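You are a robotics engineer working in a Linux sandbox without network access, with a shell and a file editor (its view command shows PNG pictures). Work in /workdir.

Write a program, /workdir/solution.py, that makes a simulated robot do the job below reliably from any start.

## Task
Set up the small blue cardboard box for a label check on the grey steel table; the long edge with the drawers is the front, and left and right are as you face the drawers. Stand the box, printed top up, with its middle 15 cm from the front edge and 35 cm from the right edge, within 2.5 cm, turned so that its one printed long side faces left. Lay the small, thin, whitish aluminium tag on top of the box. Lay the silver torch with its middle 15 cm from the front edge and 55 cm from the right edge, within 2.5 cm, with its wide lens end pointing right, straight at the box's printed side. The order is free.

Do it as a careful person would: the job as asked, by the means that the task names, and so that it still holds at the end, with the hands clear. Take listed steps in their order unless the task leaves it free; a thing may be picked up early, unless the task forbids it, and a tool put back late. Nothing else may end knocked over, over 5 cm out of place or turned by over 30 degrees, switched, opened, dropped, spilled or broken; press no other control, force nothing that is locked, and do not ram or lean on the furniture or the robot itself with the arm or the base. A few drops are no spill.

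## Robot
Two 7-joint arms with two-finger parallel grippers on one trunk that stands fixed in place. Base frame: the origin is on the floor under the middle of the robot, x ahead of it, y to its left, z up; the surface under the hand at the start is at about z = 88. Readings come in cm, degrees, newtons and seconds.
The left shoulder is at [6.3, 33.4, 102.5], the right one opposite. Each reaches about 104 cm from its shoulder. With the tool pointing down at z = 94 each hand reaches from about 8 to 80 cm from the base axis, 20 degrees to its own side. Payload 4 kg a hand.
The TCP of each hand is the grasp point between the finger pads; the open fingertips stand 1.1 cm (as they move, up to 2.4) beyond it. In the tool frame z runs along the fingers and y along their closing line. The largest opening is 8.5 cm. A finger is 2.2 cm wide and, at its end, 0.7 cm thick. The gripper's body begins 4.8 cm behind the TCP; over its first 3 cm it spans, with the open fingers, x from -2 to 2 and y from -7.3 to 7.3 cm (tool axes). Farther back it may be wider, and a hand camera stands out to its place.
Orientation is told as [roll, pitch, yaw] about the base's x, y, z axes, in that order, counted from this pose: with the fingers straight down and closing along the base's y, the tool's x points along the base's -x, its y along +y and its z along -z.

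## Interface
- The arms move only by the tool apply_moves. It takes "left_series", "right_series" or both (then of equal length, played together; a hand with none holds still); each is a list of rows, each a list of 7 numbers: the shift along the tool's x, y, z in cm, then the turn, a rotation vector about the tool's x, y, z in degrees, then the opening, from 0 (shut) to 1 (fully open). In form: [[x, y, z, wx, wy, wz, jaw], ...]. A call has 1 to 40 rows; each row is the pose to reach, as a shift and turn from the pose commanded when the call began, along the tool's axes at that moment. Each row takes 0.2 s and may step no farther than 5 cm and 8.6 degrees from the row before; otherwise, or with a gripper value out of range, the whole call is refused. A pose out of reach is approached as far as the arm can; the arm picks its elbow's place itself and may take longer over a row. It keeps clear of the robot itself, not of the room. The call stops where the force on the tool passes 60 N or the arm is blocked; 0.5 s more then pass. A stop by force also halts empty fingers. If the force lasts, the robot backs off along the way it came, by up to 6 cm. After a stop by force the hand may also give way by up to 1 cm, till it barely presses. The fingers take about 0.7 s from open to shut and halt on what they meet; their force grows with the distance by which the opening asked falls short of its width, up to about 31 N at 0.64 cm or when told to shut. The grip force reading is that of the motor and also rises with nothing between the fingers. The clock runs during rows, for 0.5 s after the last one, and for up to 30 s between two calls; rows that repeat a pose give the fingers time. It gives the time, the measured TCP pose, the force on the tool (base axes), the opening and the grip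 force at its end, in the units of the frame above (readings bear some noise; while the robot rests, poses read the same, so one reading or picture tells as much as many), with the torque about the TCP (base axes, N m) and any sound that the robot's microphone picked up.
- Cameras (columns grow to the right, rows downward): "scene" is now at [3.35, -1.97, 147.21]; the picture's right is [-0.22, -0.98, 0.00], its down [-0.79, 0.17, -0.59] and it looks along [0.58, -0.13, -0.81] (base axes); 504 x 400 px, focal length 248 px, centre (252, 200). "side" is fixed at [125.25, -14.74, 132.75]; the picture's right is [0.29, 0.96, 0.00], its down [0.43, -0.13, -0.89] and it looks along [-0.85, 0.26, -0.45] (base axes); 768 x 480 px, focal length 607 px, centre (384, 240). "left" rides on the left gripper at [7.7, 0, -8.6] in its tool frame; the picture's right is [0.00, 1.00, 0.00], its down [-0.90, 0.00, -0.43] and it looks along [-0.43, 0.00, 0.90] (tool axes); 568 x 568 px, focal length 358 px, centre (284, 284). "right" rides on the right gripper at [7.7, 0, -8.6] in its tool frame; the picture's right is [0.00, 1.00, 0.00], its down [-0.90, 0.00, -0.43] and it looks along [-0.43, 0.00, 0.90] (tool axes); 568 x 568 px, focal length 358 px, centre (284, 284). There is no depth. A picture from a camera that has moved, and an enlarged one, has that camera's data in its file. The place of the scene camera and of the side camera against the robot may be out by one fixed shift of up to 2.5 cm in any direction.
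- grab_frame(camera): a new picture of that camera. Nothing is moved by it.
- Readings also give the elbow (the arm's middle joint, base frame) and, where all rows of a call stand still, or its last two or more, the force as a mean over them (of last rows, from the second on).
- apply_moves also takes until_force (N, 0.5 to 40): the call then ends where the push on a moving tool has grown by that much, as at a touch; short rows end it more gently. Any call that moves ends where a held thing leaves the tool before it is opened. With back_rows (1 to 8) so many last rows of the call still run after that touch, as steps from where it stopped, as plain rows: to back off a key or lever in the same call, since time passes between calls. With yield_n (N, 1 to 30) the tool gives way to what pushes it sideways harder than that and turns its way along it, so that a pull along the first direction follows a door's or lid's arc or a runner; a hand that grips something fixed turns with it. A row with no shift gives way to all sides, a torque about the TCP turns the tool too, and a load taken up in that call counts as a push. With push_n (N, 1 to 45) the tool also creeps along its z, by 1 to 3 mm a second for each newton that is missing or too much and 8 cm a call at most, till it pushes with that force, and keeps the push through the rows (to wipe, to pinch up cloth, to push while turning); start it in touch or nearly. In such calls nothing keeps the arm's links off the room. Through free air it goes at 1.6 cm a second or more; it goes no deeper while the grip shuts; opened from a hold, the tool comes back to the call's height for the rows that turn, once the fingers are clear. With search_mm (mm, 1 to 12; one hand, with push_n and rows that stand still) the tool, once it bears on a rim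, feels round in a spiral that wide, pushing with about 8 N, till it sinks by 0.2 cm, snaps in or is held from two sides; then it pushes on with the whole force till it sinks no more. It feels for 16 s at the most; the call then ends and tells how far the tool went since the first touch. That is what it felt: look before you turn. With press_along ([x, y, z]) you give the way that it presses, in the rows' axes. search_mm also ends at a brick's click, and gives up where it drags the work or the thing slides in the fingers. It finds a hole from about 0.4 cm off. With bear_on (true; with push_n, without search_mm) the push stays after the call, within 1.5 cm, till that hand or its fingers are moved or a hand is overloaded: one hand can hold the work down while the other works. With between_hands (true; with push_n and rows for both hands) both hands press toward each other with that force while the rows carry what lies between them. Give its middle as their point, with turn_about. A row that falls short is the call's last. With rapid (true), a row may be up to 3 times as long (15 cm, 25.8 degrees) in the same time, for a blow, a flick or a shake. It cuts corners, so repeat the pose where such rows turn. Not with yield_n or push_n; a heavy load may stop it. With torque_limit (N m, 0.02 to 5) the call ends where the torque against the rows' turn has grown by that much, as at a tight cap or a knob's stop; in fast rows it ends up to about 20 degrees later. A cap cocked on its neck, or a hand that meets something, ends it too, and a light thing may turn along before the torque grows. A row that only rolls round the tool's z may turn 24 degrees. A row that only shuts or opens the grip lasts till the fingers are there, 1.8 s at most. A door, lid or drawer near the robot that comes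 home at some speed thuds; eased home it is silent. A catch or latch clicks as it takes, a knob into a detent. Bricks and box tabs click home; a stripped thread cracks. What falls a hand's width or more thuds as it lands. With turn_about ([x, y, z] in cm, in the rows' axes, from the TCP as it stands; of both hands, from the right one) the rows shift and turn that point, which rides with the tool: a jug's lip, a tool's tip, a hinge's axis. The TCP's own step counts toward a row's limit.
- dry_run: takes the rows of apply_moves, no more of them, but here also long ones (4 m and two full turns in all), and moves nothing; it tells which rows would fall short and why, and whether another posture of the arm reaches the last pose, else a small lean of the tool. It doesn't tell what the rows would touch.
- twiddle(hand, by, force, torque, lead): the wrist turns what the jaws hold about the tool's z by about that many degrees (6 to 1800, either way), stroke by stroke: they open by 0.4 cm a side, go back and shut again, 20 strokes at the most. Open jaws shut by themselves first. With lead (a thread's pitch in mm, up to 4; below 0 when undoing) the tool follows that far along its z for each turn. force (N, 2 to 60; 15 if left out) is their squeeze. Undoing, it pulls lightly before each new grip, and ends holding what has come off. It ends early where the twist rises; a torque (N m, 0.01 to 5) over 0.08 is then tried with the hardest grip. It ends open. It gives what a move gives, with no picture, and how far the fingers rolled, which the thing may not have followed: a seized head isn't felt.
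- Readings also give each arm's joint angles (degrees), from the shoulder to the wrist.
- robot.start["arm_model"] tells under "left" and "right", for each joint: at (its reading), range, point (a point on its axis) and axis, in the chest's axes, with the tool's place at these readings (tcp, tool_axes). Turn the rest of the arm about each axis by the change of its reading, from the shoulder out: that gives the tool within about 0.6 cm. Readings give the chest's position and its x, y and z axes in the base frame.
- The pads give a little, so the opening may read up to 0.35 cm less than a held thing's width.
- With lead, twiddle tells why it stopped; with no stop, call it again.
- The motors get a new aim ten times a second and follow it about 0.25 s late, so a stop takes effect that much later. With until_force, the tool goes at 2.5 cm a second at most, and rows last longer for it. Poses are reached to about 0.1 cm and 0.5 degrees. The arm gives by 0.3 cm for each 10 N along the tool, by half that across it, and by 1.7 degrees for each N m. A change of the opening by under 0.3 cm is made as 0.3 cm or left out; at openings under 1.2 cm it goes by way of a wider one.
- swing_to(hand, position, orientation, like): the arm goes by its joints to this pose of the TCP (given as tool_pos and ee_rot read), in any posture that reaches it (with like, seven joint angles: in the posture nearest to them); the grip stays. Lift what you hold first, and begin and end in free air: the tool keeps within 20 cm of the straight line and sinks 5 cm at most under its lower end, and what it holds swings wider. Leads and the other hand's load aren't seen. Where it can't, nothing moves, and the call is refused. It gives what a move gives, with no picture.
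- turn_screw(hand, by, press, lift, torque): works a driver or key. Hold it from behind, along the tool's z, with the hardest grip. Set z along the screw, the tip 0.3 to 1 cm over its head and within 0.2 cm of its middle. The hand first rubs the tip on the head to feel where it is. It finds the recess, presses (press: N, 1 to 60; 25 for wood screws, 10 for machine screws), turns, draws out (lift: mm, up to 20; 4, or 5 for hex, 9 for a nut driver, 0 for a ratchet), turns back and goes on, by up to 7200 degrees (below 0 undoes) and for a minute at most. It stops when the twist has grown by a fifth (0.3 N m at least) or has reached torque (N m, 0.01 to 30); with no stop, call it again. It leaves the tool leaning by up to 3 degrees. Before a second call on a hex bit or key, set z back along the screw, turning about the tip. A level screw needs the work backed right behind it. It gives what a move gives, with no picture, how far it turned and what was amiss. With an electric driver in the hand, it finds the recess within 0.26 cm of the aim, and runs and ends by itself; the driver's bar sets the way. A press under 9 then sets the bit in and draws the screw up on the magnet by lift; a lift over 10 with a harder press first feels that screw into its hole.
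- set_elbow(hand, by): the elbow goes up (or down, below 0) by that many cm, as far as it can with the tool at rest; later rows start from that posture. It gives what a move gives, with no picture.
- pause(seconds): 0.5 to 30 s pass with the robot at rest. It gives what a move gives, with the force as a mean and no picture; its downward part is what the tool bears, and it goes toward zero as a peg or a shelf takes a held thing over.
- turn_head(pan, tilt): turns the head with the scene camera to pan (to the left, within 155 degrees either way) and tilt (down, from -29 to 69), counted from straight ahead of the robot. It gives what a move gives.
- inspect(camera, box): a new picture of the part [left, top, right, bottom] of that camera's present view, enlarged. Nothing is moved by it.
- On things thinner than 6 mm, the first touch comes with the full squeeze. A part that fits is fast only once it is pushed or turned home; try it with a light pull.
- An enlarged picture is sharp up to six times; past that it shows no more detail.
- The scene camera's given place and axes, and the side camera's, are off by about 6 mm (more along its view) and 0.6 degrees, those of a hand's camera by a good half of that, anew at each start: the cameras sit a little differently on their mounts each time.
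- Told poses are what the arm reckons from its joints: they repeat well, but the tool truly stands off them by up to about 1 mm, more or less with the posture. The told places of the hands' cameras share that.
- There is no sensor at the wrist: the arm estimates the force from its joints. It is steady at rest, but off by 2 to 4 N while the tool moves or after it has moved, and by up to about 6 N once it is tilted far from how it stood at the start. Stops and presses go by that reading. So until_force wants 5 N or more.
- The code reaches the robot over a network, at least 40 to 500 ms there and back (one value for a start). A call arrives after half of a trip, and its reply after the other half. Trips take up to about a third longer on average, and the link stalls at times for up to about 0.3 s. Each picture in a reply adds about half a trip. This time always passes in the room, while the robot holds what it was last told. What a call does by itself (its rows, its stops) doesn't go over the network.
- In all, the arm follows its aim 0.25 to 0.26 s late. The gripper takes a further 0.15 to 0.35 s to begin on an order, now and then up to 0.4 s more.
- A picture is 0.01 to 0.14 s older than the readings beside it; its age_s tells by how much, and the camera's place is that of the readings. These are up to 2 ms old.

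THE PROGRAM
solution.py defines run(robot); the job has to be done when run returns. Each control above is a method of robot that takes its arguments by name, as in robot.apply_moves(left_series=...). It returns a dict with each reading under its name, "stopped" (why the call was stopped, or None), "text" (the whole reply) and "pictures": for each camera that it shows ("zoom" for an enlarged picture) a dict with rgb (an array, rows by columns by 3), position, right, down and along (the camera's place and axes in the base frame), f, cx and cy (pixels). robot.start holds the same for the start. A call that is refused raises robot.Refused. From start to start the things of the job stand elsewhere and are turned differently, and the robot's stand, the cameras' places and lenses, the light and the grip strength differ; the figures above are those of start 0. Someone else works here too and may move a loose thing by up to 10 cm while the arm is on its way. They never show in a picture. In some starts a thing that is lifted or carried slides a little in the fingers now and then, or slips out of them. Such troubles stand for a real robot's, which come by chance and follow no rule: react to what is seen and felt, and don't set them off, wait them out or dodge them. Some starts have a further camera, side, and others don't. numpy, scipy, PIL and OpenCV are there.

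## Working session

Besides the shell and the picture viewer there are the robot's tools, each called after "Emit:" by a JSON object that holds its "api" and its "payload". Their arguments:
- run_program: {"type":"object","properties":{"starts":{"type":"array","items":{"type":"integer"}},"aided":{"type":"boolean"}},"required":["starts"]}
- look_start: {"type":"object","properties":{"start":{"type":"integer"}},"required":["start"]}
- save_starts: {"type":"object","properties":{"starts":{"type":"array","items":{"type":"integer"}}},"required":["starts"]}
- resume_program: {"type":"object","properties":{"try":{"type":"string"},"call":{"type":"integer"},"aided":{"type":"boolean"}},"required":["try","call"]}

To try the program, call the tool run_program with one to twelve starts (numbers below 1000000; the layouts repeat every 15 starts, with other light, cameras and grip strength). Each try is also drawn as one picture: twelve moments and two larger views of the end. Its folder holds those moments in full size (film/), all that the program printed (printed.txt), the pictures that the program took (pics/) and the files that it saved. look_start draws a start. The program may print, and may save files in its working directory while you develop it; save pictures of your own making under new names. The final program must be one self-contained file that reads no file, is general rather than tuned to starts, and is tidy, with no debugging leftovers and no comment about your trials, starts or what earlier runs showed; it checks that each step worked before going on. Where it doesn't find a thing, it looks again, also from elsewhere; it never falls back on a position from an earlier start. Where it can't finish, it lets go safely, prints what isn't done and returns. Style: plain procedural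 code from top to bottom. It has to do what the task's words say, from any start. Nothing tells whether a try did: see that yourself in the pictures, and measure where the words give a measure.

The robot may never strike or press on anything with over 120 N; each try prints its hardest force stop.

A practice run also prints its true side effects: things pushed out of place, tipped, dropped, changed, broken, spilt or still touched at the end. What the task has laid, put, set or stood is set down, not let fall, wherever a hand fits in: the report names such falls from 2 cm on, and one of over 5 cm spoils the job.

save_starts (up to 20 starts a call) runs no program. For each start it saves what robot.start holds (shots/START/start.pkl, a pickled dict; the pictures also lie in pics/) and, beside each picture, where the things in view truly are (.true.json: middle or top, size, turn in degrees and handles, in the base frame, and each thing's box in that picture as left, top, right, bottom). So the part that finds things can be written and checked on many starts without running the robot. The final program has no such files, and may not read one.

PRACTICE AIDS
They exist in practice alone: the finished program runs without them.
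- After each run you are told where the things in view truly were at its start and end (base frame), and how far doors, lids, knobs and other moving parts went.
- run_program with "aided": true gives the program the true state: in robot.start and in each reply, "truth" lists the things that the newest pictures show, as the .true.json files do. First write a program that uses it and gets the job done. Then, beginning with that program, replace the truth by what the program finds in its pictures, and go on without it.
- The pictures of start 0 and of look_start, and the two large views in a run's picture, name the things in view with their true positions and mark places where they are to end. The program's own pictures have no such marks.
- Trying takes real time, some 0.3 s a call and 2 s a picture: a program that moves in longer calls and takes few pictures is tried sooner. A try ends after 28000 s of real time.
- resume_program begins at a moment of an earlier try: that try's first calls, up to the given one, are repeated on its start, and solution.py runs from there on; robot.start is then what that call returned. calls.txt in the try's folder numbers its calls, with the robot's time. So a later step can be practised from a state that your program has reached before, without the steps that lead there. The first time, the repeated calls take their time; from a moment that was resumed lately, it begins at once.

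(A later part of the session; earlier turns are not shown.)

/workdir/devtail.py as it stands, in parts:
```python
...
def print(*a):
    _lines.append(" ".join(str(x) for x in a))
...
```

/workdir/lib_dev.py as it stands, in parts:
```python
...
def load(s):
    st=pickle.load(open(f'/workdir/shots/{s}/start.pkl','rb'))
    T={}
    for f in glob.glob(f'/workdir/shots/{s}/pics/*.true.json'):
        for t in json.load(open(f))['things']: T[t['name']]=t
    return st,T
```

```bash
cd /workdir && cp solution.py old/solution_with_wrapper_v5.py && cp main.py old/main_v5.py && cp main.py solution.py && python3 -m py_compile solution.py && (python3 -m pyflakes solution.py 2>&1 | head) ; python3 - <<'E'
import re,ast
src=open('/workdir/solution.py').read()
tree=ast.parse(src)
names=[t.id for n in tree.body if isinstance(n,ast.Assign) for tt in n.targets for t in (tt.elts if isinstance(tt,ast.Tuple) else [tt])]+[n.name for n in tree.body if isinstance(n,ast.FunctionDef)]
for n in names:
    c=len(re.findall(r'\b'+n+r'\b',src))
    if c<2: print('unused',n)
print(re.findall(r'open\(|truth|pickle|imwrite|\.save',src))
print(max(len(l) for l in src.splitlines()))
E
cat check.py; ls; cat devtail.py | head -100
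```

```text
python3.13: No module named pyflakes
unused run
[]
123
"""check.py 'table x y yaw; box x y yaw; torch x y yaw; tag x y' ... -> errors against the task's measures"""
import sys, numpy as np
u=lambda a: np.array([np.cos(np.radians(a)),np.sin(np.radians(a))]); w=lambda a:(a+180)%360-180
for line in sys.stdin:
    n,*v=line.split(); tx,ty,ta,bx,by,ba,gx,gy,cx,cy,ca=map(float,v)
    h=ta+180; c=np.array([tx,ty])+55*u(ta)-30*u(ta+90); at=lambda a,b:c+a*u(h)+b*u(h-90)
    print(n,'box %.1f cm %+d deg'%(np.linalg.norm([bx,by]-at(35,15)),w(ba-h-90)),'| torch %.1f cm %+d deg'%(np.linalg.norm([cx,cy]-at(55,15)),w(ca-h-180)),'| tag off box middle %.1f'%np.hypot(gx-bx,gy-by))
__pycache__
check.py
devtail.py
exp_drop.py
exp_head.py
lg.sh
lib_dev.py
main.py
old
parts
pics
runs
shots
show.py
solution.py
start0
t1.py
t_at.py
t_col.py
t_eval.py
t_f.py
t_off.py
t_ov.py
t_ov2.py
t_plan.py
t_range.py
t_replay.py
t_table.py
t_things.py
vis.py


# ======== development wrapper
import pickle, time as _time
_run = run
import builtins, traceback
_lines = []
def print(*a):
    _lines.append(" ".join(str(x) for x in a))
_N = {"parts box": "box", "aluminium plate": "tag", "torch": "torch"}
_T = {}
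_log = []
np.set_printoptions(suppress=True, precision=2, linewidth=200)
def _truth(r):
    for t in r.get("truth") or []:
        _T[t["name"]] = t
    return [t["name"] for t in r.get("truth") or []]
def _tp(name):
    t = [t for n, t in _T.items() if _N.get(n) == name]
    return (np.array([*t[0]["centre"][:2], t[0]["foot_top_z"][0], t[0]["yaw"]]), t[0]["tilt"]) if t else (None, None)
class _Proxy:
    def __init__(self, robot): self.r = robot; self.start = robot.start; self.Refused = robot.Refused; _truth(robot.start)
    def __getattr__(self, n):
        def call(**k):
            r = getattr(self.r, n)(**k)
            names = _truth(r)
            if n == "grab_frame":
                c = k["camera"]
                _log.append((_label[0], c, r["pictures"][c], list(_T.values()), {a: b for a, b in state["reply"].items() if a not in ("pictures", "truth")}, names))
                print("  picture", len(_log) - 1, c, _label[0])
            elif n in ("apply_moves", "swing_to"):
                h = k.get("hand") or ("left" if "left_series" in k else "right")
                old, state["reply"] = state["reply"], r
                extra = r["text"].split("head pan")[1].split("\n")[1:]
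                print("    %5.1f" % r["t"], h[0], len(k.get(h + "_series", [])), k.get("until_force", ""), hand_pose(h), r[h + "_opening"], r[h + "_finger_force"], "Fz", r[h + "_ft_force"][2], np.round(r[h + "_joint angles"]).astype(int), " ".join(extra).replace("stopped in row","stop").replace("the force on the tool changed by as much as was asked","touch").split("; the commanded")[0][:160])
            return r
        return call
_label = ["start"]
def _trace(fn, show):
    f = globals()[fn]
    def g(*a, **k):
        t = _time.process_time(); out = f(*a, **k)
        text = show(a, out)
        if text: print(" ", fn, text, "(%.1fs)" % (_time.process_time() - t))
        return out
    globals()[fn] = g
def _labelled(fn, text):
    f = globals()[fn]
    def g(*a, **k):
        old = _label[0]; _label[0] = text(a); print(fn.upper(), _label[0])
        try: return f(*a, **k)
        finally: _label[0] = old
    globals()[fn] = g
def _fs(a, out):
    tp, tilt = _tp(a[1])
    e = ""
    if tp is not None and out[2] is not None:
        d = out[2] - tp
        e = "ERR %s %.1f tilt %s" % (d[:3] @ thing_axes(tp).T, wrap(d[3], 360 if a[1] == "torch" else 180), tilt)
    uv = "" if out[2] is None else np.r_[from_edges(state["table"], out[2][:2]), out[2][2], wrap(out[2][3] - state["table"][2])]
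    return "%s score %.2f share %.2f %s %s" % (a[1], out[0], out[1], uv, e)
def _tab(a, out):
    t = _T.get("marking out table")
    if t is None or out is None: return str(out)
    tt = np.r_[np.array(t["centre"][:2]) + 55 * unit(t["yaw"]) - 30 * unit(t["yaw"] + 90), t["yaw"] + 180]
    return "%s ERR at goals %s %s" % (out, np.array(from_edges(tt, on_table(out, 35, 15))) - [35, 15], np.array(from_edges(tt, on_table(out, 55, 15))) - [55, 15])
_trace("find_shape", _fs)
_trace("table_from_afar", lambda a, o: str(o))
_trace("table_from_above", _tab)
_trace("print_contrast", lambda a, o: "side %d %s" % (a[2], o))
_trace("plan_step", lambda a, o: "%s -> %s" % (a[0], o and (o[0], " ".join(map(str, o[1]["key"])), int(o[1]["pitch"]), np.r_[from_edges(state["table"], o[2][:2]), o[2][2], wrap(o[2][3] - state["table"][2])])))
_trace("grip", lambda a, o: "OK" if o else "FAILED")
_trace("carry", lambda a, o: "OK" if o else "FAILED")
_trace("approach", lambda a, o: "OK" if o else "FAILED")
_labelled("transfer", lambda a: a[1]); _labelled("check_print", lambda a: "print"); _labelled("final_check", lambda a: "final")
def run(robot):
    try:
        _run(_Proxy(robot))
        builtins.print(_lines[-1])
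    finally:
        if state.get("table") is not None:
            for n, t in state["things"].items(): print("believed", n, np.r_[from_edges(state["table"], t[:2]), t[2], wrap(t[3] - state["table"][2])])
        pickle.dump(_log, open("log.pkl", "wb"))
        open("log.txt", "w").write("\n".join(_lines) + "\n")
        builtins.print(" ".join(l.split()[-1] if l[0] == "T" else l.split()[0] + "!" for l in _lines if l.startswith("TRANSFER") or "FAILED" in l), "| slips", sum("left the tool" in l for l in _lines))
```

Emit:
{"api": "run_program", "payload": {"starts": [5010,5011,5012,5013,5014,5015,5016,5017,5018,5019,5020,5021]}}

```text
start 5010: the program ran to its end; ended at 184 s after 92 calls; force stops 0; side effects: none; picture: runs/017_start5010/film.png
truly, at the start (base frame, cm): parts box middle [57.3, -3.9, 90.5], turned 45.0 degrees; marking out table middle [88.4, -3.5, 44.0], turned -135.0 degrees; aluminium plate middle [74.3, 7.0, 88.1], turned -166.0 degrees; torch middle [84.5, 10.7, 90.2], turned -45.0 degrees; sanding block middle [55.7, -32.0, 89.5], turned -55.0 degrees
truly, at the end (base frame, cm): parts box middle [63.6, -6.8, 90.5], turned 135.0 degrees; marking out table middle [88.4, -3.5, 44.0], turned -135.0 degrees; aluminium plate middle [63.7, -6.7, 93.1], turned 134.0 degrees; torch middle [78.0, 7.3, 90.2], turned -135.0 degrees; sanding block middle [55.7, -32.0, 89.5], turned -55.0 degrees; marking out table drills drawer middle [60.2, -9.6, 74.2], slid to 0.0 (shut 0.0, open 28.8)
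truly, parts that move: piston balance pan slides from -1 (shut) to 4 (open) mm: 0 at the start, 0 to 0 on the way, 0 at the end; marking out table drills drawer slides from 0 (shut) to 288 (open) mm: 0 at the start, 0 to 0 on the way, 0 at the end; marking out table bolts drawer slides from 0 (shut) to 288 (open) mm: 0 at the start, 0 to 0 on the way, 0 at the end; marking out table vee blocks drawer slides from 0 (shut) to 288 (open) mm: 0 at the start, 0 to 0 on the way, 0 at the end; marking out table pastes drawer slides from 0 (shut) to 288 (open) mm: 0 at the start, 0 to 0 on the way, 0 at the end
Done: the box, the tag and the torch are in place.

start 5011: the program ran to its end; ended at 165 s after 79 calls; force stops 0; side effects: none; picture: runs/017_start5011/film.png
truly, at the start (base frame, cm): parts box middle [62.2, -1.5, 90.5], turned 45.0 degrees; marking out table middle [84.9, -7.1, 44.0], turned -135.0 degrees; aluminium plate middle [65.9, 6.4, 88.1], turned -80.0 degrees; torch middle [84.9, 9.9, 90.2], turned -45.0 degrees; sanding block middle [53.7, -33.9, 89.5], turned -55.0 degrees; marking out table drills drawer middle [56.6, -13.1, 74.2], slid to 0.0 (shut 0.0, open 28.8); piston balance pan middle [69.3, -48.1, 94.3], slid to 0.0 (shut -0.1, open 0.4); 16 mm drill bit middle [54.7, -20.2, 71.8], turned -134.0 degrees
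truly, at the end (base frame, cm): parts box middle [59.8, -10.7, 90.5], turned 135.0 degrees; marking out table middle [84.9, -7.1, 44.0], turned -135.0 degrees; aluminium plate middle [60.0, -10.7, 93.1], turned -45.0 degrees; torch middle [74.0, 3.3, 90.2], turned -135.0 degrees; sanding block middle [53.7, -33.9, 89.5], turned -55.0 degrees; marking out table drills drawer middle [56.6, -13.1, 74.2], slid to 0.0 (shut 0.0, open 28.8); 16 mm drill bit middle [54.7, -20.2, 71.8], turned -134.0 degrees
truly, parts that move: marking out table drills drawer slides from 0 (shut) to 288 (open) mm: 0 at the start, 0 to 0 on the way, 0 at the end; piston balance pan slides from -1 (shut) to 4 (open) mm: 0 at the start, 0 to 0 on the way, 0 at the end; marking out table bolts drawer slides from 0 (shut) to 288 (open) mm: 0 at the start, 0 to 0 on the way, 0 at the end; marking out table vee blocks drawer slides from 0 (shut) to 288 (open) mm: 0 at the start, 0 to 0 on the way, 0 at the end; marking out table pastes drawer slides from 0 (shut) to 288 (open) mm: 0 at the start, 0 to 0 on the way, 0 at the end
Done: the box, the tag and the torch are in place.

start 5012: the program ran to its end; ended at 153 s after 80 calls; force stops 0; side effects: none; picture: runs/017_start5012/film.png
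truly, at the start (base frame, cm): parts box middle [46.0, -18.6, 90.5], turned 45.0 degrees; marking out table middle [84.9, -7.1, 44.0], turned -135.0 degrees; aluminium plate middle [65.1, 4.1, 88.1], turned -143.0 degrees; torch middle [82.9, 7.4, 90.2], turned -45.0 degrees; sanding block middle [53.7, -33.9, 89.5], turned -55.0 degrees; marking out table drills drawer middle [56.6, -13.1, 74.2], slid to 0.0 (shut 0.0, open 28.8); piston balance pan middle [69.3, -48.1, 94.3], slid to 0.0 (shut -0.1, open 0.4); piston balance middle [68.6, -47.4, 90.7], turned -135.0 degrees
truly, at the end (base frame, cm): parts box middle [59.7, -10.8, 90.5], turned 135.0 degrees; marking out table middle [84.9, -7.1, 44.0], turned -135.0 degrees; aluminium plate middle [59.8, -10.9, 93.1], turned 135.0 degrees; torch middle [74.3, 3.4, 90.2], turned -135.0 degrees; sanding block middle [53.7, -33.9, 89.5], turned -55.0 degrees; marking out table drills drawer middle [56.6, -13.1, 74.2], slid to 0.0 (shut 0.0, open 28.8)
truly, parts that move: marking out table drills drawer slides from 0 (shut) to 288 (open) mm: 0 at the start, 0 to 0 on the way, 0 at the end; piston balance pan slides from -1 (shut) to 4 (open) mm: 0 at the start, 0 to 0 on the way, 0 at the end; marking out table bolts drawer slides from 0 (shut) to 288 (open) mm: 0 at the start, 0 to 0 on the way, 0 at the end; marking out table vee blocks drawer slides from 0 (shut) to 288 (open) mm: 0 at the start, 0 to 0 on the way, 0 at the end; marking out table pastes drawer slides from 0 (shut) to 288 (open) mm: 0 at the start, 0 to 0 on the way, 0 at the end
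Done: the box, the tag and the torch are in place.

start 5013: the program ran to its end; ended at 181 s after 95 calls; force stops 0; side effects: none; picture: runs/017_start5013/film.png
truly, at the start (base frame, cm): parts box middle [43.8, -12.5, 90.5], turned 45.0 degrees; marking out table middle [77.8, -7.1, 44.0], turned -135.0 degrees; aluminium plate middle [54.6, 3.5, 88.1], turned -178.0 degrees; torch middle [74.9, 4.7, 90.2], turned -45.0 degrees; sanding block middle [45.3, -35.3, 89.5], turned -55.0 degrees; marking out table drills drawer middle [49.6, -13.2, 74.2], slid to 0.0 (shut 0.0, open 28.8)
truly, at the end (base frame, cm): parts box middle [53.3, -11.0, 90.5], turned 135.0 degrees; marking out table middle [77.8, -7.1, 44.0], turned -135.0 degrees; aluminium plate middle [53.1, -10.8, 93.1], turned 136.0 degrees; torch middle [67.5, 3.2, 90.2], turned -135.0 degrees; sanding block middle [45.3, -35.3, 89.5], turned -55.0 degrees; marking out table drills drawer middle [49.6, -13.2, 74.2], slid to 0.0 (shut 0.0, open 28.8)
truly, parts that move: marking out table drills drawer slides from 0 (shut) to 288 (open) mm: 0 at the start, 0 to 0 on the way, 0 at the end; piston balance pan slides from -1 (shut) to 4 (open) mm: 0 at the start, 0 to 0 on the way, 0 at the end; marking out table bolts drawer slides from 0 (shut) to 288 (open) mm: 0 at the start, 0 to 0 on the way, 0 at the end; marking out table vee blocks drawer slides from 0 (shut) to 288 (open) mm: 0 at the start, 0 to 0 on the way, 0 at the end; marking out table pastes drawer slides from 0 (shut) to 288 (open) mm: 0 at the start, 0 to 0 on the way, 0 at the end
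Done: the box, the tag and the torch are in place.

start 5014: the program ran to its end; ended at 172 s after 80 calls; force stops 0; side effects: none; picture: runs/017_start5014/film.png
truly, at the start (base frame, cm): parts box middle [42.9, -18.4, 90.5], turned 45.0 degrees; marking out table middle [84.9, -7.1, 44.0], turned -135.0 degrees; aluminium plate middle [66.7, 7.3, 88.1], turned 84.0 degrees; torch middle [83.5, 9.0, 90.2], turned -45.0 degrees; sanding block middle [49.6, -35.5, 89.5], turned -55.0 degrees; piston balance pan middle [65.2, -49.6, 94.3], slid to 0.0 (shut -0.1, open 0.4); piston balance middle [64.5, -48.9, 90.7], turned -135.0 degrees; marking out table drills drawer middle [56.6, -13.1, 74.2], slid to 0.0 (shut 0.0, open 28.8)
truly, at the end (base frame, cm): parts box middle [60.7, -10.9, 90.5], turned 134.0 degrees; marking out table middle [84.9, -7.1, 44.0], turned -135.0 degrees; aluminium plate middle [60.5, -10.9, 93.1], turned 134.0 degrees; torch middle [74.5, 3.2, 90.2], turned -136.0 degrees; sanding block middle [49.6, -35.5, 89.5], turned -55.0 degrees; marking out table drills drawer middle [56.6, -13.1, 74.2], slid to 0.0 (shut 0.0, open 28.8)
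truly, parts that move: piston balance pan slides from -1 (shut) to 4 (open) mm: 0 at the start, 0 to 0 on the way, 0 at the end; marking out table drills drawer slides from 0 (shut) to 288 (open) mm: 0 at the start, 0 to 0 on the way, 0 at the end; marking out table bolts drawer slides from 0 (shut) to 288 (open) mm: 0 at the start, 0 to 0 on the way, 0 at the end; marking out table vee blocks drawer slides from 0 (shut) to 288 (open) mm: 0 at the start, 0 to 0 on the way, 0 at the end; marking out table pastes drawer slides from 0 (shut) to 288 (open) mm: 0 at the start, 0 to 0 on the way, 0 at the end
Done: the box, the tag and the torch are in place.

start 5015: the program ran to its end; ended at 158 s after 86 calls; force stops 0; side effects: none; picture: runs/017_start5015/film.png
truly, at the start (base frame, cm): parts box middle [49.9, -15.3, 90.5], turned 45.0 degrees; marking out table middle [81.3, -10.6, 44.0], turned -135.0 degrees; aluminium plate middle [70.1, 0.5, 88.1], turned 48.0 degrees; torch middle [79.8, 5.1, 90.2], turned -45.0 degrees; sanding block middle [50.5, -37.2, 89.5], turned -55.0 degrees; piston balance pan middle [66.1, -51.3, 94.3], slid to 0.0 (shut -0.1, open 0.4); marking out table drills drawer middle [53.1, -16.7, 74.2], slid to 0.0 (shut 0.0, open 28.8)
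truly, at the end (base frame, cm): parts box middle [56.5, -14.1, 90.5], turned 135.0 degrees; marking out table middle [81.3, -10.6, 44.0], turned -135.0 degrees; aluminium plate middle [56.3, -14.1, 93.1], turned 134.0 degrees; torch middle [70.7, -0.3, 90.2], turned -135.0 degrees; marking out table drills drawer middle [53.1, -16.7, 74.2], slid to 0.0 (shut 0.0, open 28.8)
truly, parts that move: piston balance pan slides from -1 (shut) to 4 (open) mm: 0 at the start, 0 to 0 on the way, 0 at the end; marking out table drills drawer slides from 0 (shut) to 288 (open) mm: 0 at the start, 0 to 0 on the way, 0 at the end; marking out table bolts drawer slides from 0 (shut) to 288 (open) mm: 0 at the start, 0 to 0 on the way, 0 at the end; marking out table vee blocks drawer slides from 0 (shut) to 288 (open) mm: 0 at the start, 0 to 0 on the way, 0 at the end; marking out table pastes drawer slides from 0 (shut) to 288 (open) mm: 0 at the start, 0 to 0 on the way, 0 at the end
Done: the box, the tag and the torch are in place.

start 5016: the program ran to its end; ended at 124 s after 60 calls; force stops 0; side effects: none; picture: runs/017_start5016/film.png
truly, at the start (base frame, cm): parts box middle [32.9, 18.8, 90.5], turned 90.0 degrees; marking out table middle [55.0, 50.0, 44.0], turned -90.0 degrees; aluminium plate middle [37.8, 39.2, 88.1], turned 158.0 degrees; torch middle [42.0, 59.5, 90.2], turned 0.0 degrees; sanding block middle [52.0, 9.8, 89.5], turned -10.0 degrees; piston balance pan middle [73.0, 10.8, 94.3], slid to 0.0 (shut -0.1, open 0.4); piston balance middle [72.0, 10.8, 90.7], turned -90.0 degrees; ink pad middle [70.0, 50.0, 88.8], turned -90.0 degrees; marking out table drills drawer middle [39.4, 25.8, 74.2], slid to 0.0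 (shut 0.0, open 28.8); felt dauber middle [55.0, 78.0, 89.9], turned -80.0 degrees
truly, at the end (base frame, cm): parts box middle [40.2, 29.9, 90.5], turned 180.0 degrees; marking out table middle [55.0, 50.0, 44.0], turned -90.0 degrees; aluminium plate middle [39.9, 30.3, 93.1], turned -180.0 degrees; torch middle [40.4, 49.9, 90.2], turned -91.0 degrees; ink pad middle [70.0, 50.0, 88.8], turned -90.0 degrees; marking out table drills drawer middle [39.4, 25.8, 74.2], slid to 0.0 (shut 0.0, open 28.8); sanding block middle [52.0, 9.8, 89.5], turned -10.0 degrees
truly, parts that move: piston balance pan slides from -1 (shut) to 4 (open) mm: 0 at the start, 0 to 0 on the way, 0 at the end; marking out table drills drawer slides from 0 (shut) to 288 (open) mm: 0 at the start, 0 to 0 on the way, 0 at the end; marking out table bolts drawer slides from 0 (shut) to 288 (open) mm: 0 at the start, 0 to 0 on the way, 0 at the end; marking out table vee blocks drawer slides from 0 (shut) to 288 (open) mm: 0 at the start, 0 to 0 on the way, 0 at the end; marking out table pastes drawer slides from 0 (shut) to 288 (open) mm: 0 at the start, 0 to 0 on the way, 0 at the end
Done: the box, the tag and the torch are in place.

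start 5017: the program ran to its end; ended at 159 s after 79 calls; force stops 0; side effects: none; picture: runs/017_start5017/film.png
truly, at the start (base frame, cm): parts box middle [50.5, -7.9, 90.5], turned 45.0 degrees; marking out table middle [84.9, 0.0, 44.0], turned -135.0 degrees; aluminium plate middle [62.5, 15.7, 88.1], turned 164.0 degrees; torch middle [81.6, 11.2, 90.2], turned -45.0 degrees; sanding block middle [53.6, -27.0, 89.5], turned -55.0 degrees; marking out table drills drawer middle [56.6, -6.1, 74.2], slid to 0.0 (shut 0.0, open 28.8); piston balance pan middle [69.2, -41.2, 94.3], slid to 0.0 (shut -0.1, open 0.4); piston balance middle [68.4, -40.4, 90.7], turned -135.0 degrees
truly, at the end (base frame, cm): parts box middle [59.9, -3.5, 90.5], turned 135.0 degrees; marking out table middle [84.9, 0.0, 44.0], turned -135.0 degrees; aluminium plate middle [59.9, -3.5, 93.1], turned 135.0 degrees; torch middle [74.1, 10.6, 90.2], turned -135.0 degrees; sanding block middle [53.6, -27.0, 89.5], turned -55.0 degrees; marking out table drills drawer middle [56.6, -6.1, 74.2], slid to 0.0 (shut 0.0, open 28.8)
truly, parts that move: marking out table drills drawer slides from 0 (shut) to 288 (open) mm: 0 at the start, 0 to 0 on the way, 0 at the end; piston balance pan slides from -1 (shut) to 4 (open) mm: 0 at the start, 0 to 0 on the way, 0 at the end; marking out table bolts drawer slides from 0 (shut) to 288 (open) mm: 0 at the start, 0 to 0 on the way, 0 at the end; marking out table vee blocks drawer slides from 0 (shut) to 288 (open) mm: 0 at the start, 0 to 0 on the way, 0 at the end; marking out table pastes drawer slides from 0 (shut) to 288 (open) mm: 0 at the start, 0 to 0 on the way, 0 at the end
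Done: the box, the tag and the torch are in place.

start 5018: the program ran to its end; ended at 117 s after 60 calls; force stops 0; side effects: none; picture: runs/017_start5018/film.png
truly, at the start (base frame, cm): parts box middle [33.6, 14.8, 90.5], turned 90.0 degrees; marking out table middle [55.0, 50.0, 44.0], turned -90.0 degrees; aluminium plate middle [39.6, 42.1, 88.1], turned 44.0 degrees; torch middle [43.6, 59.8, 90.2], turned 0.0 degrees; sanding block middle [50.7, 5.0, 89.5], turned -10.0 degrees; ink pad middle [70.0, 50.0, 88.8], turned -90.0 degrees; piston balance pan middle [71.7, 6.0, 94.3], slid to 0.0 (shut -0.1, open 0.4); piston balance middle [70.7, 6.0, 90.7], turned -90.0 degrees; felt dauber middle [55.0, 78.0, 89.9], turned -80.0 degrees; funnel middle [70.7, 25.0, 94.2], turned -90.0 degrees; marking out table drills drawer middle [39.4, 25.8, 74.2], slid to 0.0 (shut 0.0, open 28.8)
truly, at the end (base frame, cm): parts box middle [40.1, 29.7, 90.5], turned 180.0 degrees; marking out table middle [55.0, 50.0, 44.0], turned -90.0 degrees; aluminium plate middle [39.9, 29.8, 93.1], turned 0.0 degrees; torch middle [40.4, 49.6, 90.2], turned -91.0 degrees; ink pad middle [70.0, 50.0, 88.8], turned -90.0 degrees; marking out table drills drawer middle [39.4, 25.8, 74.2], slid to 0.0 (shut 0.0, open 28.8)
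truly, parts that move: piston balance pan slides from -1 (shut) to 4 (open) mm: 0 at the start, 0 to 0 on the way, 0 at the end; marking out table drills drawer slides from 0 (shut) to 288 (open) mm: 0 at the start, 0 to 0 on the way, 0 at the end; marking out table bolts drawer slides from 0 (shut) to 288 (open) mm: 0 at the start, 0 to 0 on the way, 0 at the end; marking out table vee blocks drawer slides from 0 (shut) to 288 (open) mm: 0 at the start, 0 to 0 on the way, 0 at the end; marking out table pastes drawer slides from 0 (shut) to 288 (open) mm: 0 at the start, 0 to 0 on the way, 0 at the end
Done: the box, the tag and the torch are in place.

start 5019: the program ran to its end; ended at 153 s after 86 calls; force stops 0; side effects: none; picture: runs/017_start5019/film.png
truly, at the start (base frame, cm): parts box middle [61.5, 0.3, 90.5], turned 45.0 degrees; marking out table middle [88.4, -3.5, 44.0], turned -135.0 degrees; aluminium plate middle [74.8, 5.2, 88.1], turned -26.0 degrees; torch middle [87.8, 13.0, 90.2], turned -45.0 degrees; sanding block middle [53.0, -34.6, 89.5], turned -55.0 degrees; marking out table drills drawer middle [60.2, -9.6, 74.2], slid to 0.0 (shut 0.0, open 28.8)
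truly, at the end (base frame, cm): parts box middle [64.5, -7.3, 90.5], turned 136.0 degrees; marking out table middle [88.4, -3.5, 44.0], turned -135.0 degrees; aluminium plate middle [64.8, -7.3, 93.1], turned -43.0 degrees; torch middle [77.8, 6.7, 90.2], turned -135.0 degrees; marking out table drills drawer middle [60.2, -9.6, 74.2], slid to 0.0 (shut 0.0, open 28.8); sanding block middle [53.0, -34.6, 89.5], turned -55.0 degrees
truly, parts that move: marking out table drills drawer slides from 0 (shut) to 288 (open) mm: 0 at the start, 0 to 0 on the way, 0 at the end; piston balance pan slides from -1 (shut) to 4 (open) mm: 0 at the start, 0 to 0 on the way, 0 at the end; marking out table bolts drawer slides from 0 (shut) to 288 (open) mm: 0 at the start, 0 to 0 on the way, 0 at the end; marking out table vee blocks drawer slides from 0 (shut) to 288 (open) mm: 0 at the start, 0 to 0 on the way, 0 at the end; marking out table pastes drawer slides from 0 (shut) to 288 (open) mm: 0 at the start, 0 to 0 on the way, 0 at the end
Done: the box, the tag and the torch are in place.

start 5020: the program ran to its end; ended at 164 s after 79 calls; force stops 0; side effects: none; picture: runs/017_start5020/film.png
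truly, at the start (base frame, cm): parts box middle [37.2, -21.3, 90.5], turned 45.0 degrees; marking out table middle [77.8, -7.1, 44.0], turned -135.0 degrees; aluminium plate middle [52.5, 4.4, 88.1], turned 4.0 degrees; torch middle [76.6, 10.0, 90.2], turned -45.0 degrees; sanding block middle [45.0, -37.9, 89.5], turned -55.0 degrees
truly, at the end (base frame, cm): parts box middle [52.9, -10.4, 90.5], turned 135.0 degrees; marking out table middle [77.8, -7.1, 44.0], turned -135.0 degrees; aluminium plate middle [52.9, -10.2, 93.1], turned -45.0 degrees; torch middle [67.1, 3.6, 90.2], turned -135.0 degrees; sanding block middle [45.0, -37.9, 89.5], turned -55.0 degrees; piston balance pan middle [60.5, -52.0, 94.3], slid to 0.0 (shut -0.1, open 0.4); piston balance middle [59.8, -51.3, 90.7], turned -135.0 degrees; marking out table drills drawer middle [49.6, -13.1, 74.2], slid to 0.0 (shut 0.0, open 28.8)
truly, parts that move: piston balance pan slides from -1 (shut) to 4 (open) mm: 0 at the start, 0 to 0 on the way, 0 at the end; marking out table drills drawer slides from 0 (shut) to 288 (open) mm: 0 at the start, 0 to 0 on the way, 0 at the end; marking out table bolts drawer slides from 0 (shut) to 288 (open) mm: 0 at the start, 0 to 0 on the way, 0 at the end; marking out table vee blocks drawer slides from 0 (shut) to 288 (open) mm: 0 at the start, 0 to 0 on the way, 0 at the end; marking out table pastes drawer slides from 0 (shut) to 288 (open) mm: 0 at the start, 0 to 0 on the way, 0 at the end
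Done: the box, the tag and the torch are in place.

start 5021: the program ran to its end; ended at 153 s after 79 calls; force stops 0; side effects: none; picture: runs/017_start5021/film.png
truly, at the start (base frame, cm): parts box middle [57.5, 1.6, 90.5], turned 45.0 degrees; marking out table middle [81.3, -3.5, 44.0], turned -135.0 degrees; aluminium plate middle [68.9, 4.9, 88.1], turned 94.0 degrees; torch middle [78.8, 12.5, 90.2], turned -45.0 degrees; sanding block middle [49.4, -31.2, 89.5], turned -55.0 degrees; marking out table drills drawer middle [53.1, -9.6, 74.2], slid to 0.0 (shut 0.0, open 28.8)
truly, at the end (base frame, cm): parts box middle [56.5, -6.8, 90.5], turned 135.0 degrees; marking out table middle [81.3, -3.5, 44.0], turned -135.0 degrees; aluminium plate middle [56.3, -6.9, 93.1], turned 136.0 degrees; torch middle [70.8, 7.4, 90.2], turned -135.0 degrees; sanding block middle [49.4, -31.2, 89.5], turned -55.0 degrees; piston balance pan middle [65.0, -45.3, 94.3], slid to 0.0 (shut -0.1, open 0.4); piston balance middle [64.3, -44.6, 90.7], turned -135.0 degrees; marking out table drills drawer middle [53.1, -9.6, 74.2], slid to 0.0 (shut 0.0, open 28.8)
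truly, parts that move: marking out table drills drawer slides from 0 (shut) to 288 (open) mm: 0 at the start, 0 to 0 on the way, 0 at the end; piston balance pan slides from -1 (shut) to 4 (open) mm: 0 at the start, 0 to 0 on the way, 0 at the end; marking out table bolts drawer slides from 0 (shut) to 288 (open) mm: 0 at the start, 0 to 0 on the way, 0 at the end; marking out table vee blocks drawer slides from 0 (shut) to 288 (open) mm: 0 at the start, 0 to 0 on the way, 0 at the end; marking out table pastes drawer slides from 0 (shut) to 288 (open) mm: 0 at the start, 0 to 0 on the way, 0 at the end
Done: the box, the tag and the torch are in place.
```

```bash
cd /workdir && cmp main.py solution.py && echo same && python3 check.py <<'E'
5010 88.4 -3.5 -135 63.6 -6.8 135 63.7 -6.7 78.0 7.3 -135
5011 84.9 -7.1 -135 59.8 -10.7 135 60.0 -10.7 74.0 3.3 -135
5012 84.9 -7.1 -135 59.7 -10.8 135 59.8 -10.9 74.3 3.4 -135
5013 77.8 -7.1 -135 53.3 -11.0 135 53.1 -10.8 67.5 3.2 -135
5014 84.9 -7.1 -135 60.7 -10.9 134 60.5 -10.9 74.5 3.2 -136
5015 81.3 -10.6 -135 56.5 -14.1 135 56.3 -14.1 70.7 -0.3 -135
5016 55 50 -90 40.2 29.9 180 39.9 30.3 40.4 49.9 -91
5017 84.9 0 -135 59.9 -3.5 135 59.9 -3.5 74.1 10.6 -135
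5018 55 50 -90 40.1 29.7 180 39.9 29.8 40.4 49.6 -91
5019 88.4 -3.5 -135 64.5 -7.3 136 64.8 -7.3 77.8 6.7 -135
5020 77.8 -7.1 -135 52.9 -10.4 135 52.9 -10.2 67.1 3.6 -135
5021 81.3 -3.5 -135 56.5 -6.8 135 56.3 -6.9 70.8 7.4 -135
E
ls runs/017_start5010 runs/017_start5010/pics | head -60; cat runs/017_start5010/calls.txt | cut -c1-220 | head -100; cat runs/017_start5010/printed.txt
```

```text
same
5010 box 0.2 cm +0 deg | torch 0.3 cm +0 deg | tag off box middle 0.1
5011 box 0.4 cm +0 deg | torch 0.4 cm +0 deg | tag off box middle 0.2
5012 box 0.5 cm +0 deg | torch 0.1 cm +0 deg | tag off box middle 0.1
5013 box 0.4 cm +0 deg | torch 0.4 cm +0 deg | tag off box middle 0.3
5014 box 0.6 cm -1 deg | torch 0.4 cm -1 deg | tag off box middle 0.2
5015 box 0.1 cm +0 deg | torch 0.3 cm +0 deg | tag off box middle 0.2
5016 box 0.2 cm +0 deg | torch 0.4 cm -1 deg | tag off box middle 0.5
5017 box 0.3 cm +0 deg | torch 0.2 cm +0 deg | tag off box middle 0.0
5018 box 0.3 cm +0 deg | torch 0.6 cm -1 deg | tag off box middle 0.2
5019 box 0.9 cm +1 deg | torch 0.4 cm +0 deg | tag off box middle 0.3
5020 box 0.3 cm +0 deg | torch 0.1 cm +0 deg | tag off box middle 0.2
5021 box 0.2 cm +0 deg | torch 0.3 cm +0 deg | tag off box middle 0.2
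runs/017_start5010:
calls.txt
film
film.png
pics
printed.txt
solution.py

runs/017_start5010/pics:
000_left.json
000_left.png
000_right.json
000_right.png
000_scene.json
000_scene.png
000_side.json
000_side.png
004_scene.json
004_scene.png
006_right.json
006_right.png
010_left.json
010_left.png
014_right.json
014_right.png
017_right.json
017_right.png
019_right.json
019_right.png
033_right.json
033_right.png
037_left.json
037_left.png
040_left.json
040_left.png
042_left.json
042_left.png
053_left.json
053_left.png
057_right.json
057_right.png
060_right.json
060_right.png
076_right.json
076_right.png
080_left.json
080_left.png
082_left.json
082_left.png
096_left.json
096_left.png
100_right.json
100_right.png
102_right.json
102_right.png
113_right.json
113_right.png
115_right.json
115_right.png
1 5.0 s swing_to
2 9.8 s swing_to
3 9.9 s grab_frame
4 13.9 s apply_moves
5 14.1 s grab_frame
6 17.2 s apply_moves
7 20.4 s apply_moves
8 20.5 s grab_frame
9 28.1 s apply_moves
10 31.6 s apply_moves
11 31.7 s grab_frame
12 34.4 s apply_moves
13 34.5 s grab_frame
14 36.1 s apply_moves
15 36.2 s grab_frame
16 37.5 s apply_moves
17 40.6 s apply_moves
18 42.9 s apply_moves
19 43.9 s apply_moves
20 47.3 s apply_moves
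21 48.7 s apply_moves
22 51.2 s apply_moves
23 53.0 s apply_moves
24 54.2 s apply_moves
25 55.2 s apply_moves
26 55.4 s grab_frame
27 59.1 s apply_moves
28 62.9 s apply_moves
29 63.0 s grab_frame
30 68.1 s apply_moves
31 68.2 s grab_frame
32 70.0 s apply_moves
33 70.1 s grab_frame
34 71.5 s apply_moves
35 74.3 s apply_moves
36 77.0 s apply_moves
37 78.3 s apply_moves
38 80.9 s apply_moves
39 82.8 s apply_moves
40 84.0 s apply_moves
41 85.7 s apply_moves
42 85.8 s grab_frame
43 90.0 s apply_moves
44 94.0 s apply_moves
45 94.2 s grab_frame
46 95.9 s apply_moves
47 96.0 s grab_frame
48 97.3 s apply_moves
49 100.2 s apply_moves
50 102.2 s apply_moves
51 103.5 s apply_moves
52 105.1 s apply_moves
53 106.2 s apply_moves
54 110.8 s apply_moves
55 112.0 s apply_moves
56 114.5 s apply_moves
57 116.1 s apply_moves
58 117.5 s apply_moves
59 119.0 s apply_moves
60 119.2 s grab_frame
61 124.6 s apply_moves
62 128.0 s apply_moves
63 128.1 s grab_frame
64 130.7 s apply_moves
65 130.9 s grab_frame
66 133.3 s apply_moves
67 136.4 s apply_moves
68 138.2 s apply_moves
69 139.2 s apply_moves
70 142.2 s apply_moves
71 144.0 s apply_moves
72 146.4 s apply_moves
73 148.2 s apply_moves
74 149.5 s apply_moves
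75 151.0 s apply_moves
76 151.1 s grab_frame
77 155.7 s apply_moves
78 161.1 s apply_moves
79 161.3 s grab_frame
80 163.7 s apply_moves
81 163.9 s grab_frame
82 166.8 s apply_moves
83 169.8 s apply_moves
84 172.3 s apply_moves
85 173.4 s apply_moves
86 175.8 s apply_moves
87 177.4 s apply_moves
88 179.0 s apply_moves
89 180.2 s apply_moves
90 180.3 s grab_frame
91 183.6 s apply_moves
92 183.8 s grab_frame
Done: the box, the tag and the torch are in place.
```

View /workdir/runs/017_start5010/film.png

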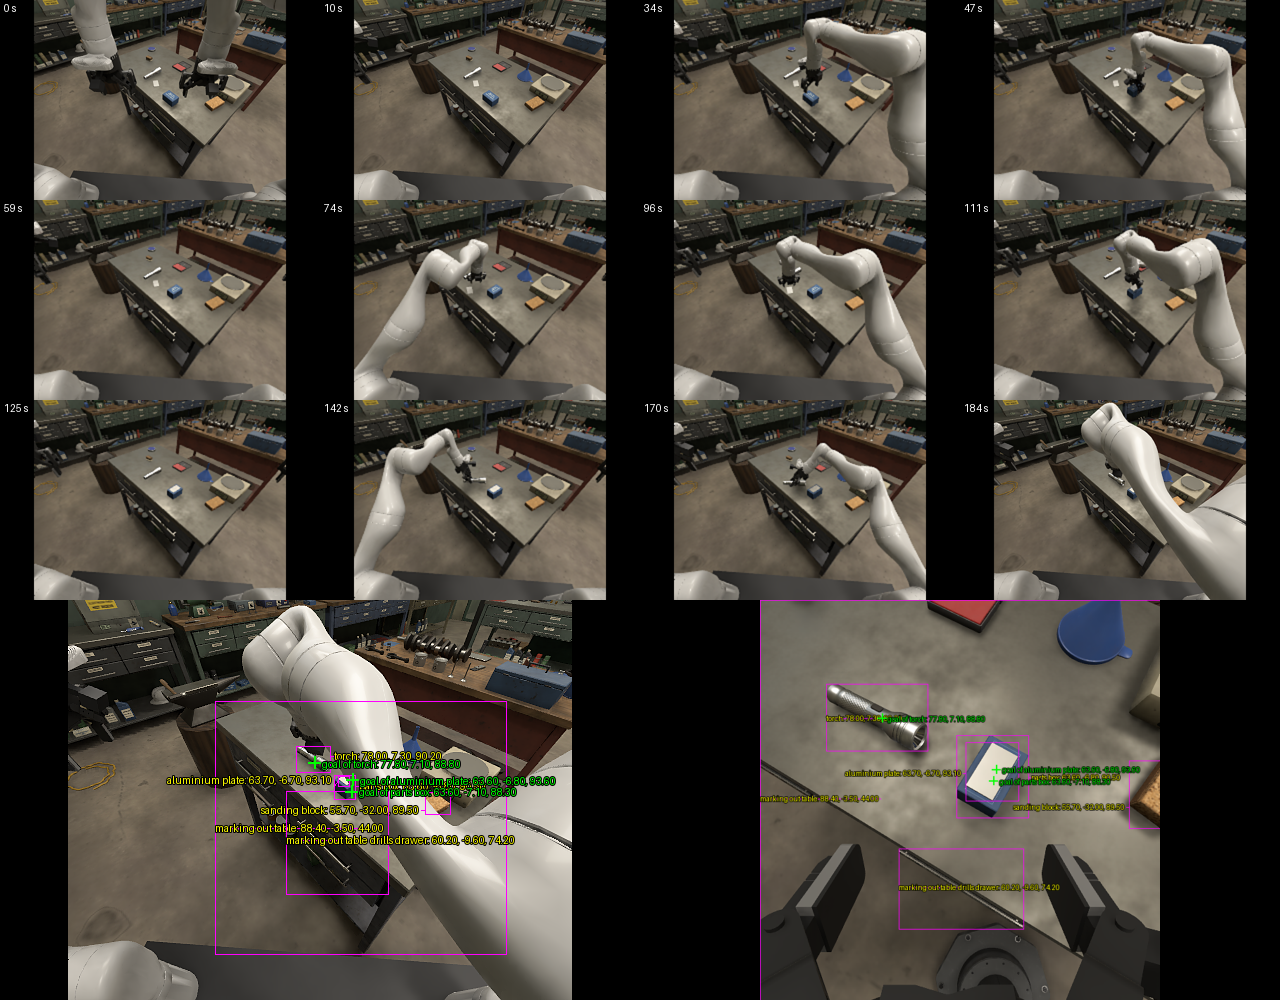

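```bash
cd /workdir && python3 - <<'E'
import glob,os
for d in sorted(glob.glob('runs/017_*')):
    rows=[l.split() for l in open(d+'/calls.txt')]
    segs=[];cur=[];prev=0
    for r in rows:
        t=float(r[1]);dt=t-prev;prev=t
        if r[3]=='grab_frame':
            segs.append((r[0],cur));cur=[]
        else: cur.append(dt)
    print(d[-4:], ' '.join(str(len(s)) for _,s in segs))
    for n,s in segs:
        if len(s)>=5: print('     ->call',n,len(s),' '.join('%.1f'%x for x in s))
E
python3 -c "
import json;print(json.load(open('/workdir/runs/017_start5010/pics/053_left.json')))"
```

```text
5010 2 1 2 2 1 1 10 2 1 1 8 2 1 12 2 1 10 2 1 8 1
     ->call 26 10 1.3 3.1 2.3 1.0 3.4 1.4 2.5 1.8 1.2 1.0
     ->call 42 8 1.4 2.8 2.7 1.3 2.6 1.9 1.2 1.7
     ->call 60 12 1.3 2.9 2.0 1.3 1.6 1.1 4.6 1.2 2.5 1.6 1.4 1.5
     ->call 76 10 2.4 3.1 1.8 1.0 3.0 1.8 2.4 1.8 1.3 1.5
     ->call 90 8 2.9 3.0 2.5 1.1 2.4 1.6 1.6 1.2
5011 2 1 2 2 1 1 10 2 1 1 12 1 1 10 2 1 10 1
     ->call 26 10 2.2 3.3 3.1 1.9 4.2 1.6 2.7 1.9 1.6 1.1
     ->call 46 12 1.5 2.9 3.1 1.6 1.7 1.3 4.0 1.3 3.2 1.8 1.5 1.7
     ->call 61 10 2.1 3.2 2.0 1.2 2.6 1.6 2.7 1.8 1.3 1.2
     ->call 77 10 2.6 3.3 2.0 1.2 2.0 2.0 2.5 2.0 1.8 1.5
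5012 2 1 2 2 1 1 10 2 1 1 12 1 1 10 2 1 11 1
     ->call 26 10 1.2 3.0 1.9 1.0 4.4 1.1 1.3 1.8 1.9 0.9
     ->call 46 12 1.2 2.7 2.5 1.1 1.6 1.1 5.0 1.2 2.8 1.7 1.4 1.0
     ->call 61 10 2.5 3.0 1.7 1.0 2.2 1.5 2.4 1.5 1.4 1.5
     ->call 78 11 3.2 3.2 1.9 1.0 2.5 1.7 1.9 2.8 1.6 1.4 1.4
5013 2 1 2 2 1 1 10 2 1 10 1 1 1 12 2 1 10 2 1 10 1
     ->call 26 10 1.4 3.1 2.1 1.1 5.0 1.2 1.2 1.7 1.3 1.0
     ->call 42 10 1.4 3.1 2.4 1.1 0.9 1.4 2.4 1.7 1.3 1.1
     ->call 61 12 1.3 2.9 2.9 1.3 1.7 1.1 4.7 1.3 2.6 1.7 1.2 1.1
     ->call 77 10 2.1 3.1 2.1 1.0 3.3 1.5 2.5 1.6 1.7 1.1
     ->call 93 10 2.5 3.1 1.7 1.1 1.8 1.5 2.8 1.9 1.5 1.1
5014 2 1 2 2 1 1 10 2 1 1 12 1 1 11 2 1 10 1
     ->call 26 10 1.6 3.2 2.5 1.2 4.6 1.6 2.9 1.8 1.7 1.3
     ->call 46 12 1.4 3.1 2.9 1.4 2.0 1.2 5.0 1.4 3.3 1.8 1.6 1.2
     ->call 62 11 3.0 3.7 2.4 1.4 2.4 1.8 2.3 2.0 1.8 1.6 1.2
     ->call 78 10 2.8 3.2 2.0 1.2 2.8 2.3 3.0 2.0 1.6 1.7
5015 2 1 2 2 1 1 2 1 1 10 1 1 1 12 2 1 10 2 1 10 1
     ->call 33 10 1.3 3.0 1.6 1.0 3.0 1.5 2.6 1.6 1.2 1.2
     ->call 52 12 1.2 2.8 3.0 1.2 1.8 1.1 6.0 1.2 2.5 1.8 1.4 1.1
     ->call 68 10 1.9 3.0 1.9 1.0 2.2 1.4 2.9 1.8 1.2 1.5
     ->call 84 10 2.5 3.0 1.6 1.0 2.2 1.5 3.0 1.8 1.5 1.0
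5016 2 1 1 1 1 1 10 1 1 1 12 1 1 10 1
     ->call 24 10 1.4 3.1 1.6 1.1 3.8 1.1 1.6 1.9 1.3 1.0
     ->call 43 12 1.3 2.9 2.6 1.2 1.9 1.1 3.9 1.3 2.6 1.9 1.5 1.2
     ->call 58 10 2.3 3.1 1.7 1.1 4.4 1.5 2.3 1.9 1.5 1.0
5017 2 1 2 2 1 1 10 2 1 1 12 1 1 10 2 1 10 1
     ->call 26 10 1.3 3.1 2.3 1.9 3.2 1.5 2.6 1.7 1.3 1.0
     ->call 46 12 1.5 2.8 2.1 1.3 1.9 1.1 3.9 1.2 2.7 1.7 1.3 1.0
     ->call 61 10 2.4 3.1 1.9 1.0 2.1 1.5 2.2 1.8 1.4 1.0
     ->call 77 10 2.7 3.1 2.6 1.9 2.0 1.5 2.6 1.9 1.2 1.1
5018 2 1 1 1 1 1 10 1 1 1 12 1 1 10 1
     ->call 24 10 1.2 3.0 1.5 1.0 4.0 1.4 2.2 1.6 1.2 1.0
     ->call 43 12 1.1 2.8 2.3 1.2 1.6 1.0 5.0 1.2 2.2 1.6 1.4 1.5
     ->call 58 10 2.2 2.9 1.8 1.0 4.3 1.4 2.4 1.8 1.1 1.5
5019 2 1 2 2 1 1 10 2 1 1 2 1 1 12 1 1 10 2 1 10 1
     ->call 26 10 1.1 3.0 2.0 0.9 4.2 1.5 2.3 1.7 1.2 1.0
     ->call 53 12 1.2 2.9 2.6 1.2 1.5 1.0 4.0 1.1 3.1 1.8 1.3 1.5
     ->call 68 10 1.9 2.9 1.8 0.9 2.2 1.5 2.5 1.7 1.2 0.9
     ->call 84 10 2.3 3.0 1.7 1.0 1.9 1.5 2.9 1.8 1.3 1.3
5020 2 1 2 2 1 1 10 1 1 1 12 2 1 10 2 1 10 1
     ->call 26 10 1.5 3.2 2.3 1.1 4.8 1.6 2.7 2.0 1.3 1.2
     ->call 45 12 1.5 3.8 2.6 2.1 1.9 1.3 4.3 1.4 2.9 1.8 1.3 1.7
     ->call 61 10 3.3 3.1 2.0 1.2 2.4 1.6 2.7 2.0 1.3 1.4
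     ->call 77 10 2.7 3.2 2.0 1.2 2.1 1.5 2.7 2.0 1.6 1.3
5021 2 1 2 2 1 1 10 2 1 1 12 1 1 10 2 1 10 1
     ->call 26 10 1.2 3.0 1.6 1.0 4.0 1.4 2.7 1.8 1.2 1.2
     ->call 46 12 1.2 2.8 2.6 1.2 1.6 1.0 5.1 1.2 2.2 1.8 1.4 1.5
     ->call 61 10 2.2 3.0 1.8 1.1 3.5 1.4 2.2 1.6 1.4 1.5
     ->call 77 10 2.6 3.2 1.8 1.0 1.8 1.4 2.6 1.8 1.4 1.5
{'position': [74.69, 7.12, 111.26], 'right': [0.2449, -0.9696, -0.0012], 'down': [-0.9653, -0.244, 0.0938], 'along': [-0.0912, -0.0218, -0.9956], 'f': 358.2, 'cx': 284.0, 'cy': 284.0, 'age_s': 0.04}
```

```bash
cd /workdir && cat > sheet.py <<'E'
"""sheet.py OUT RUNDIR... -> contact sheet of the hand pictures of runs"""
import sys,glob,os
from PIL import Image,ImageDraw
out,*dirs=sys.argv[1:]
W=200;C=10
rows=[]
for d in dirs:
    fs=[f for f in sorted(glob.glob(d+'/pics/*.png')) if not os.path.basename(f).startswith('000') and 'scene' not in f]
    for i in range(0,len(fs),C): rows.append([(d[-4:],f) for f in fs[i:i+C]])
im=Image.new('RGB',(W*C,W*len(rows)));dr=ImageDraw.Draw(im)
for r,row in enumerate(rows):
    for c,(n,f) in enumerate(row):
        im.paste(Image.open(f).convert('RGB').resize((W,W),Image.LANCZOS),(c*W,r*W))
        dr.text((c*W+3,r*W+3),n+' '+os.path.basename(f)[:-4],fill='yellow')
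im.save(out)
E
python3 sheet.py /tmp/sheet_a.png runs/017_start5010 runs/017_start5013 runs/017_start5015
```

```text
(no output)
```

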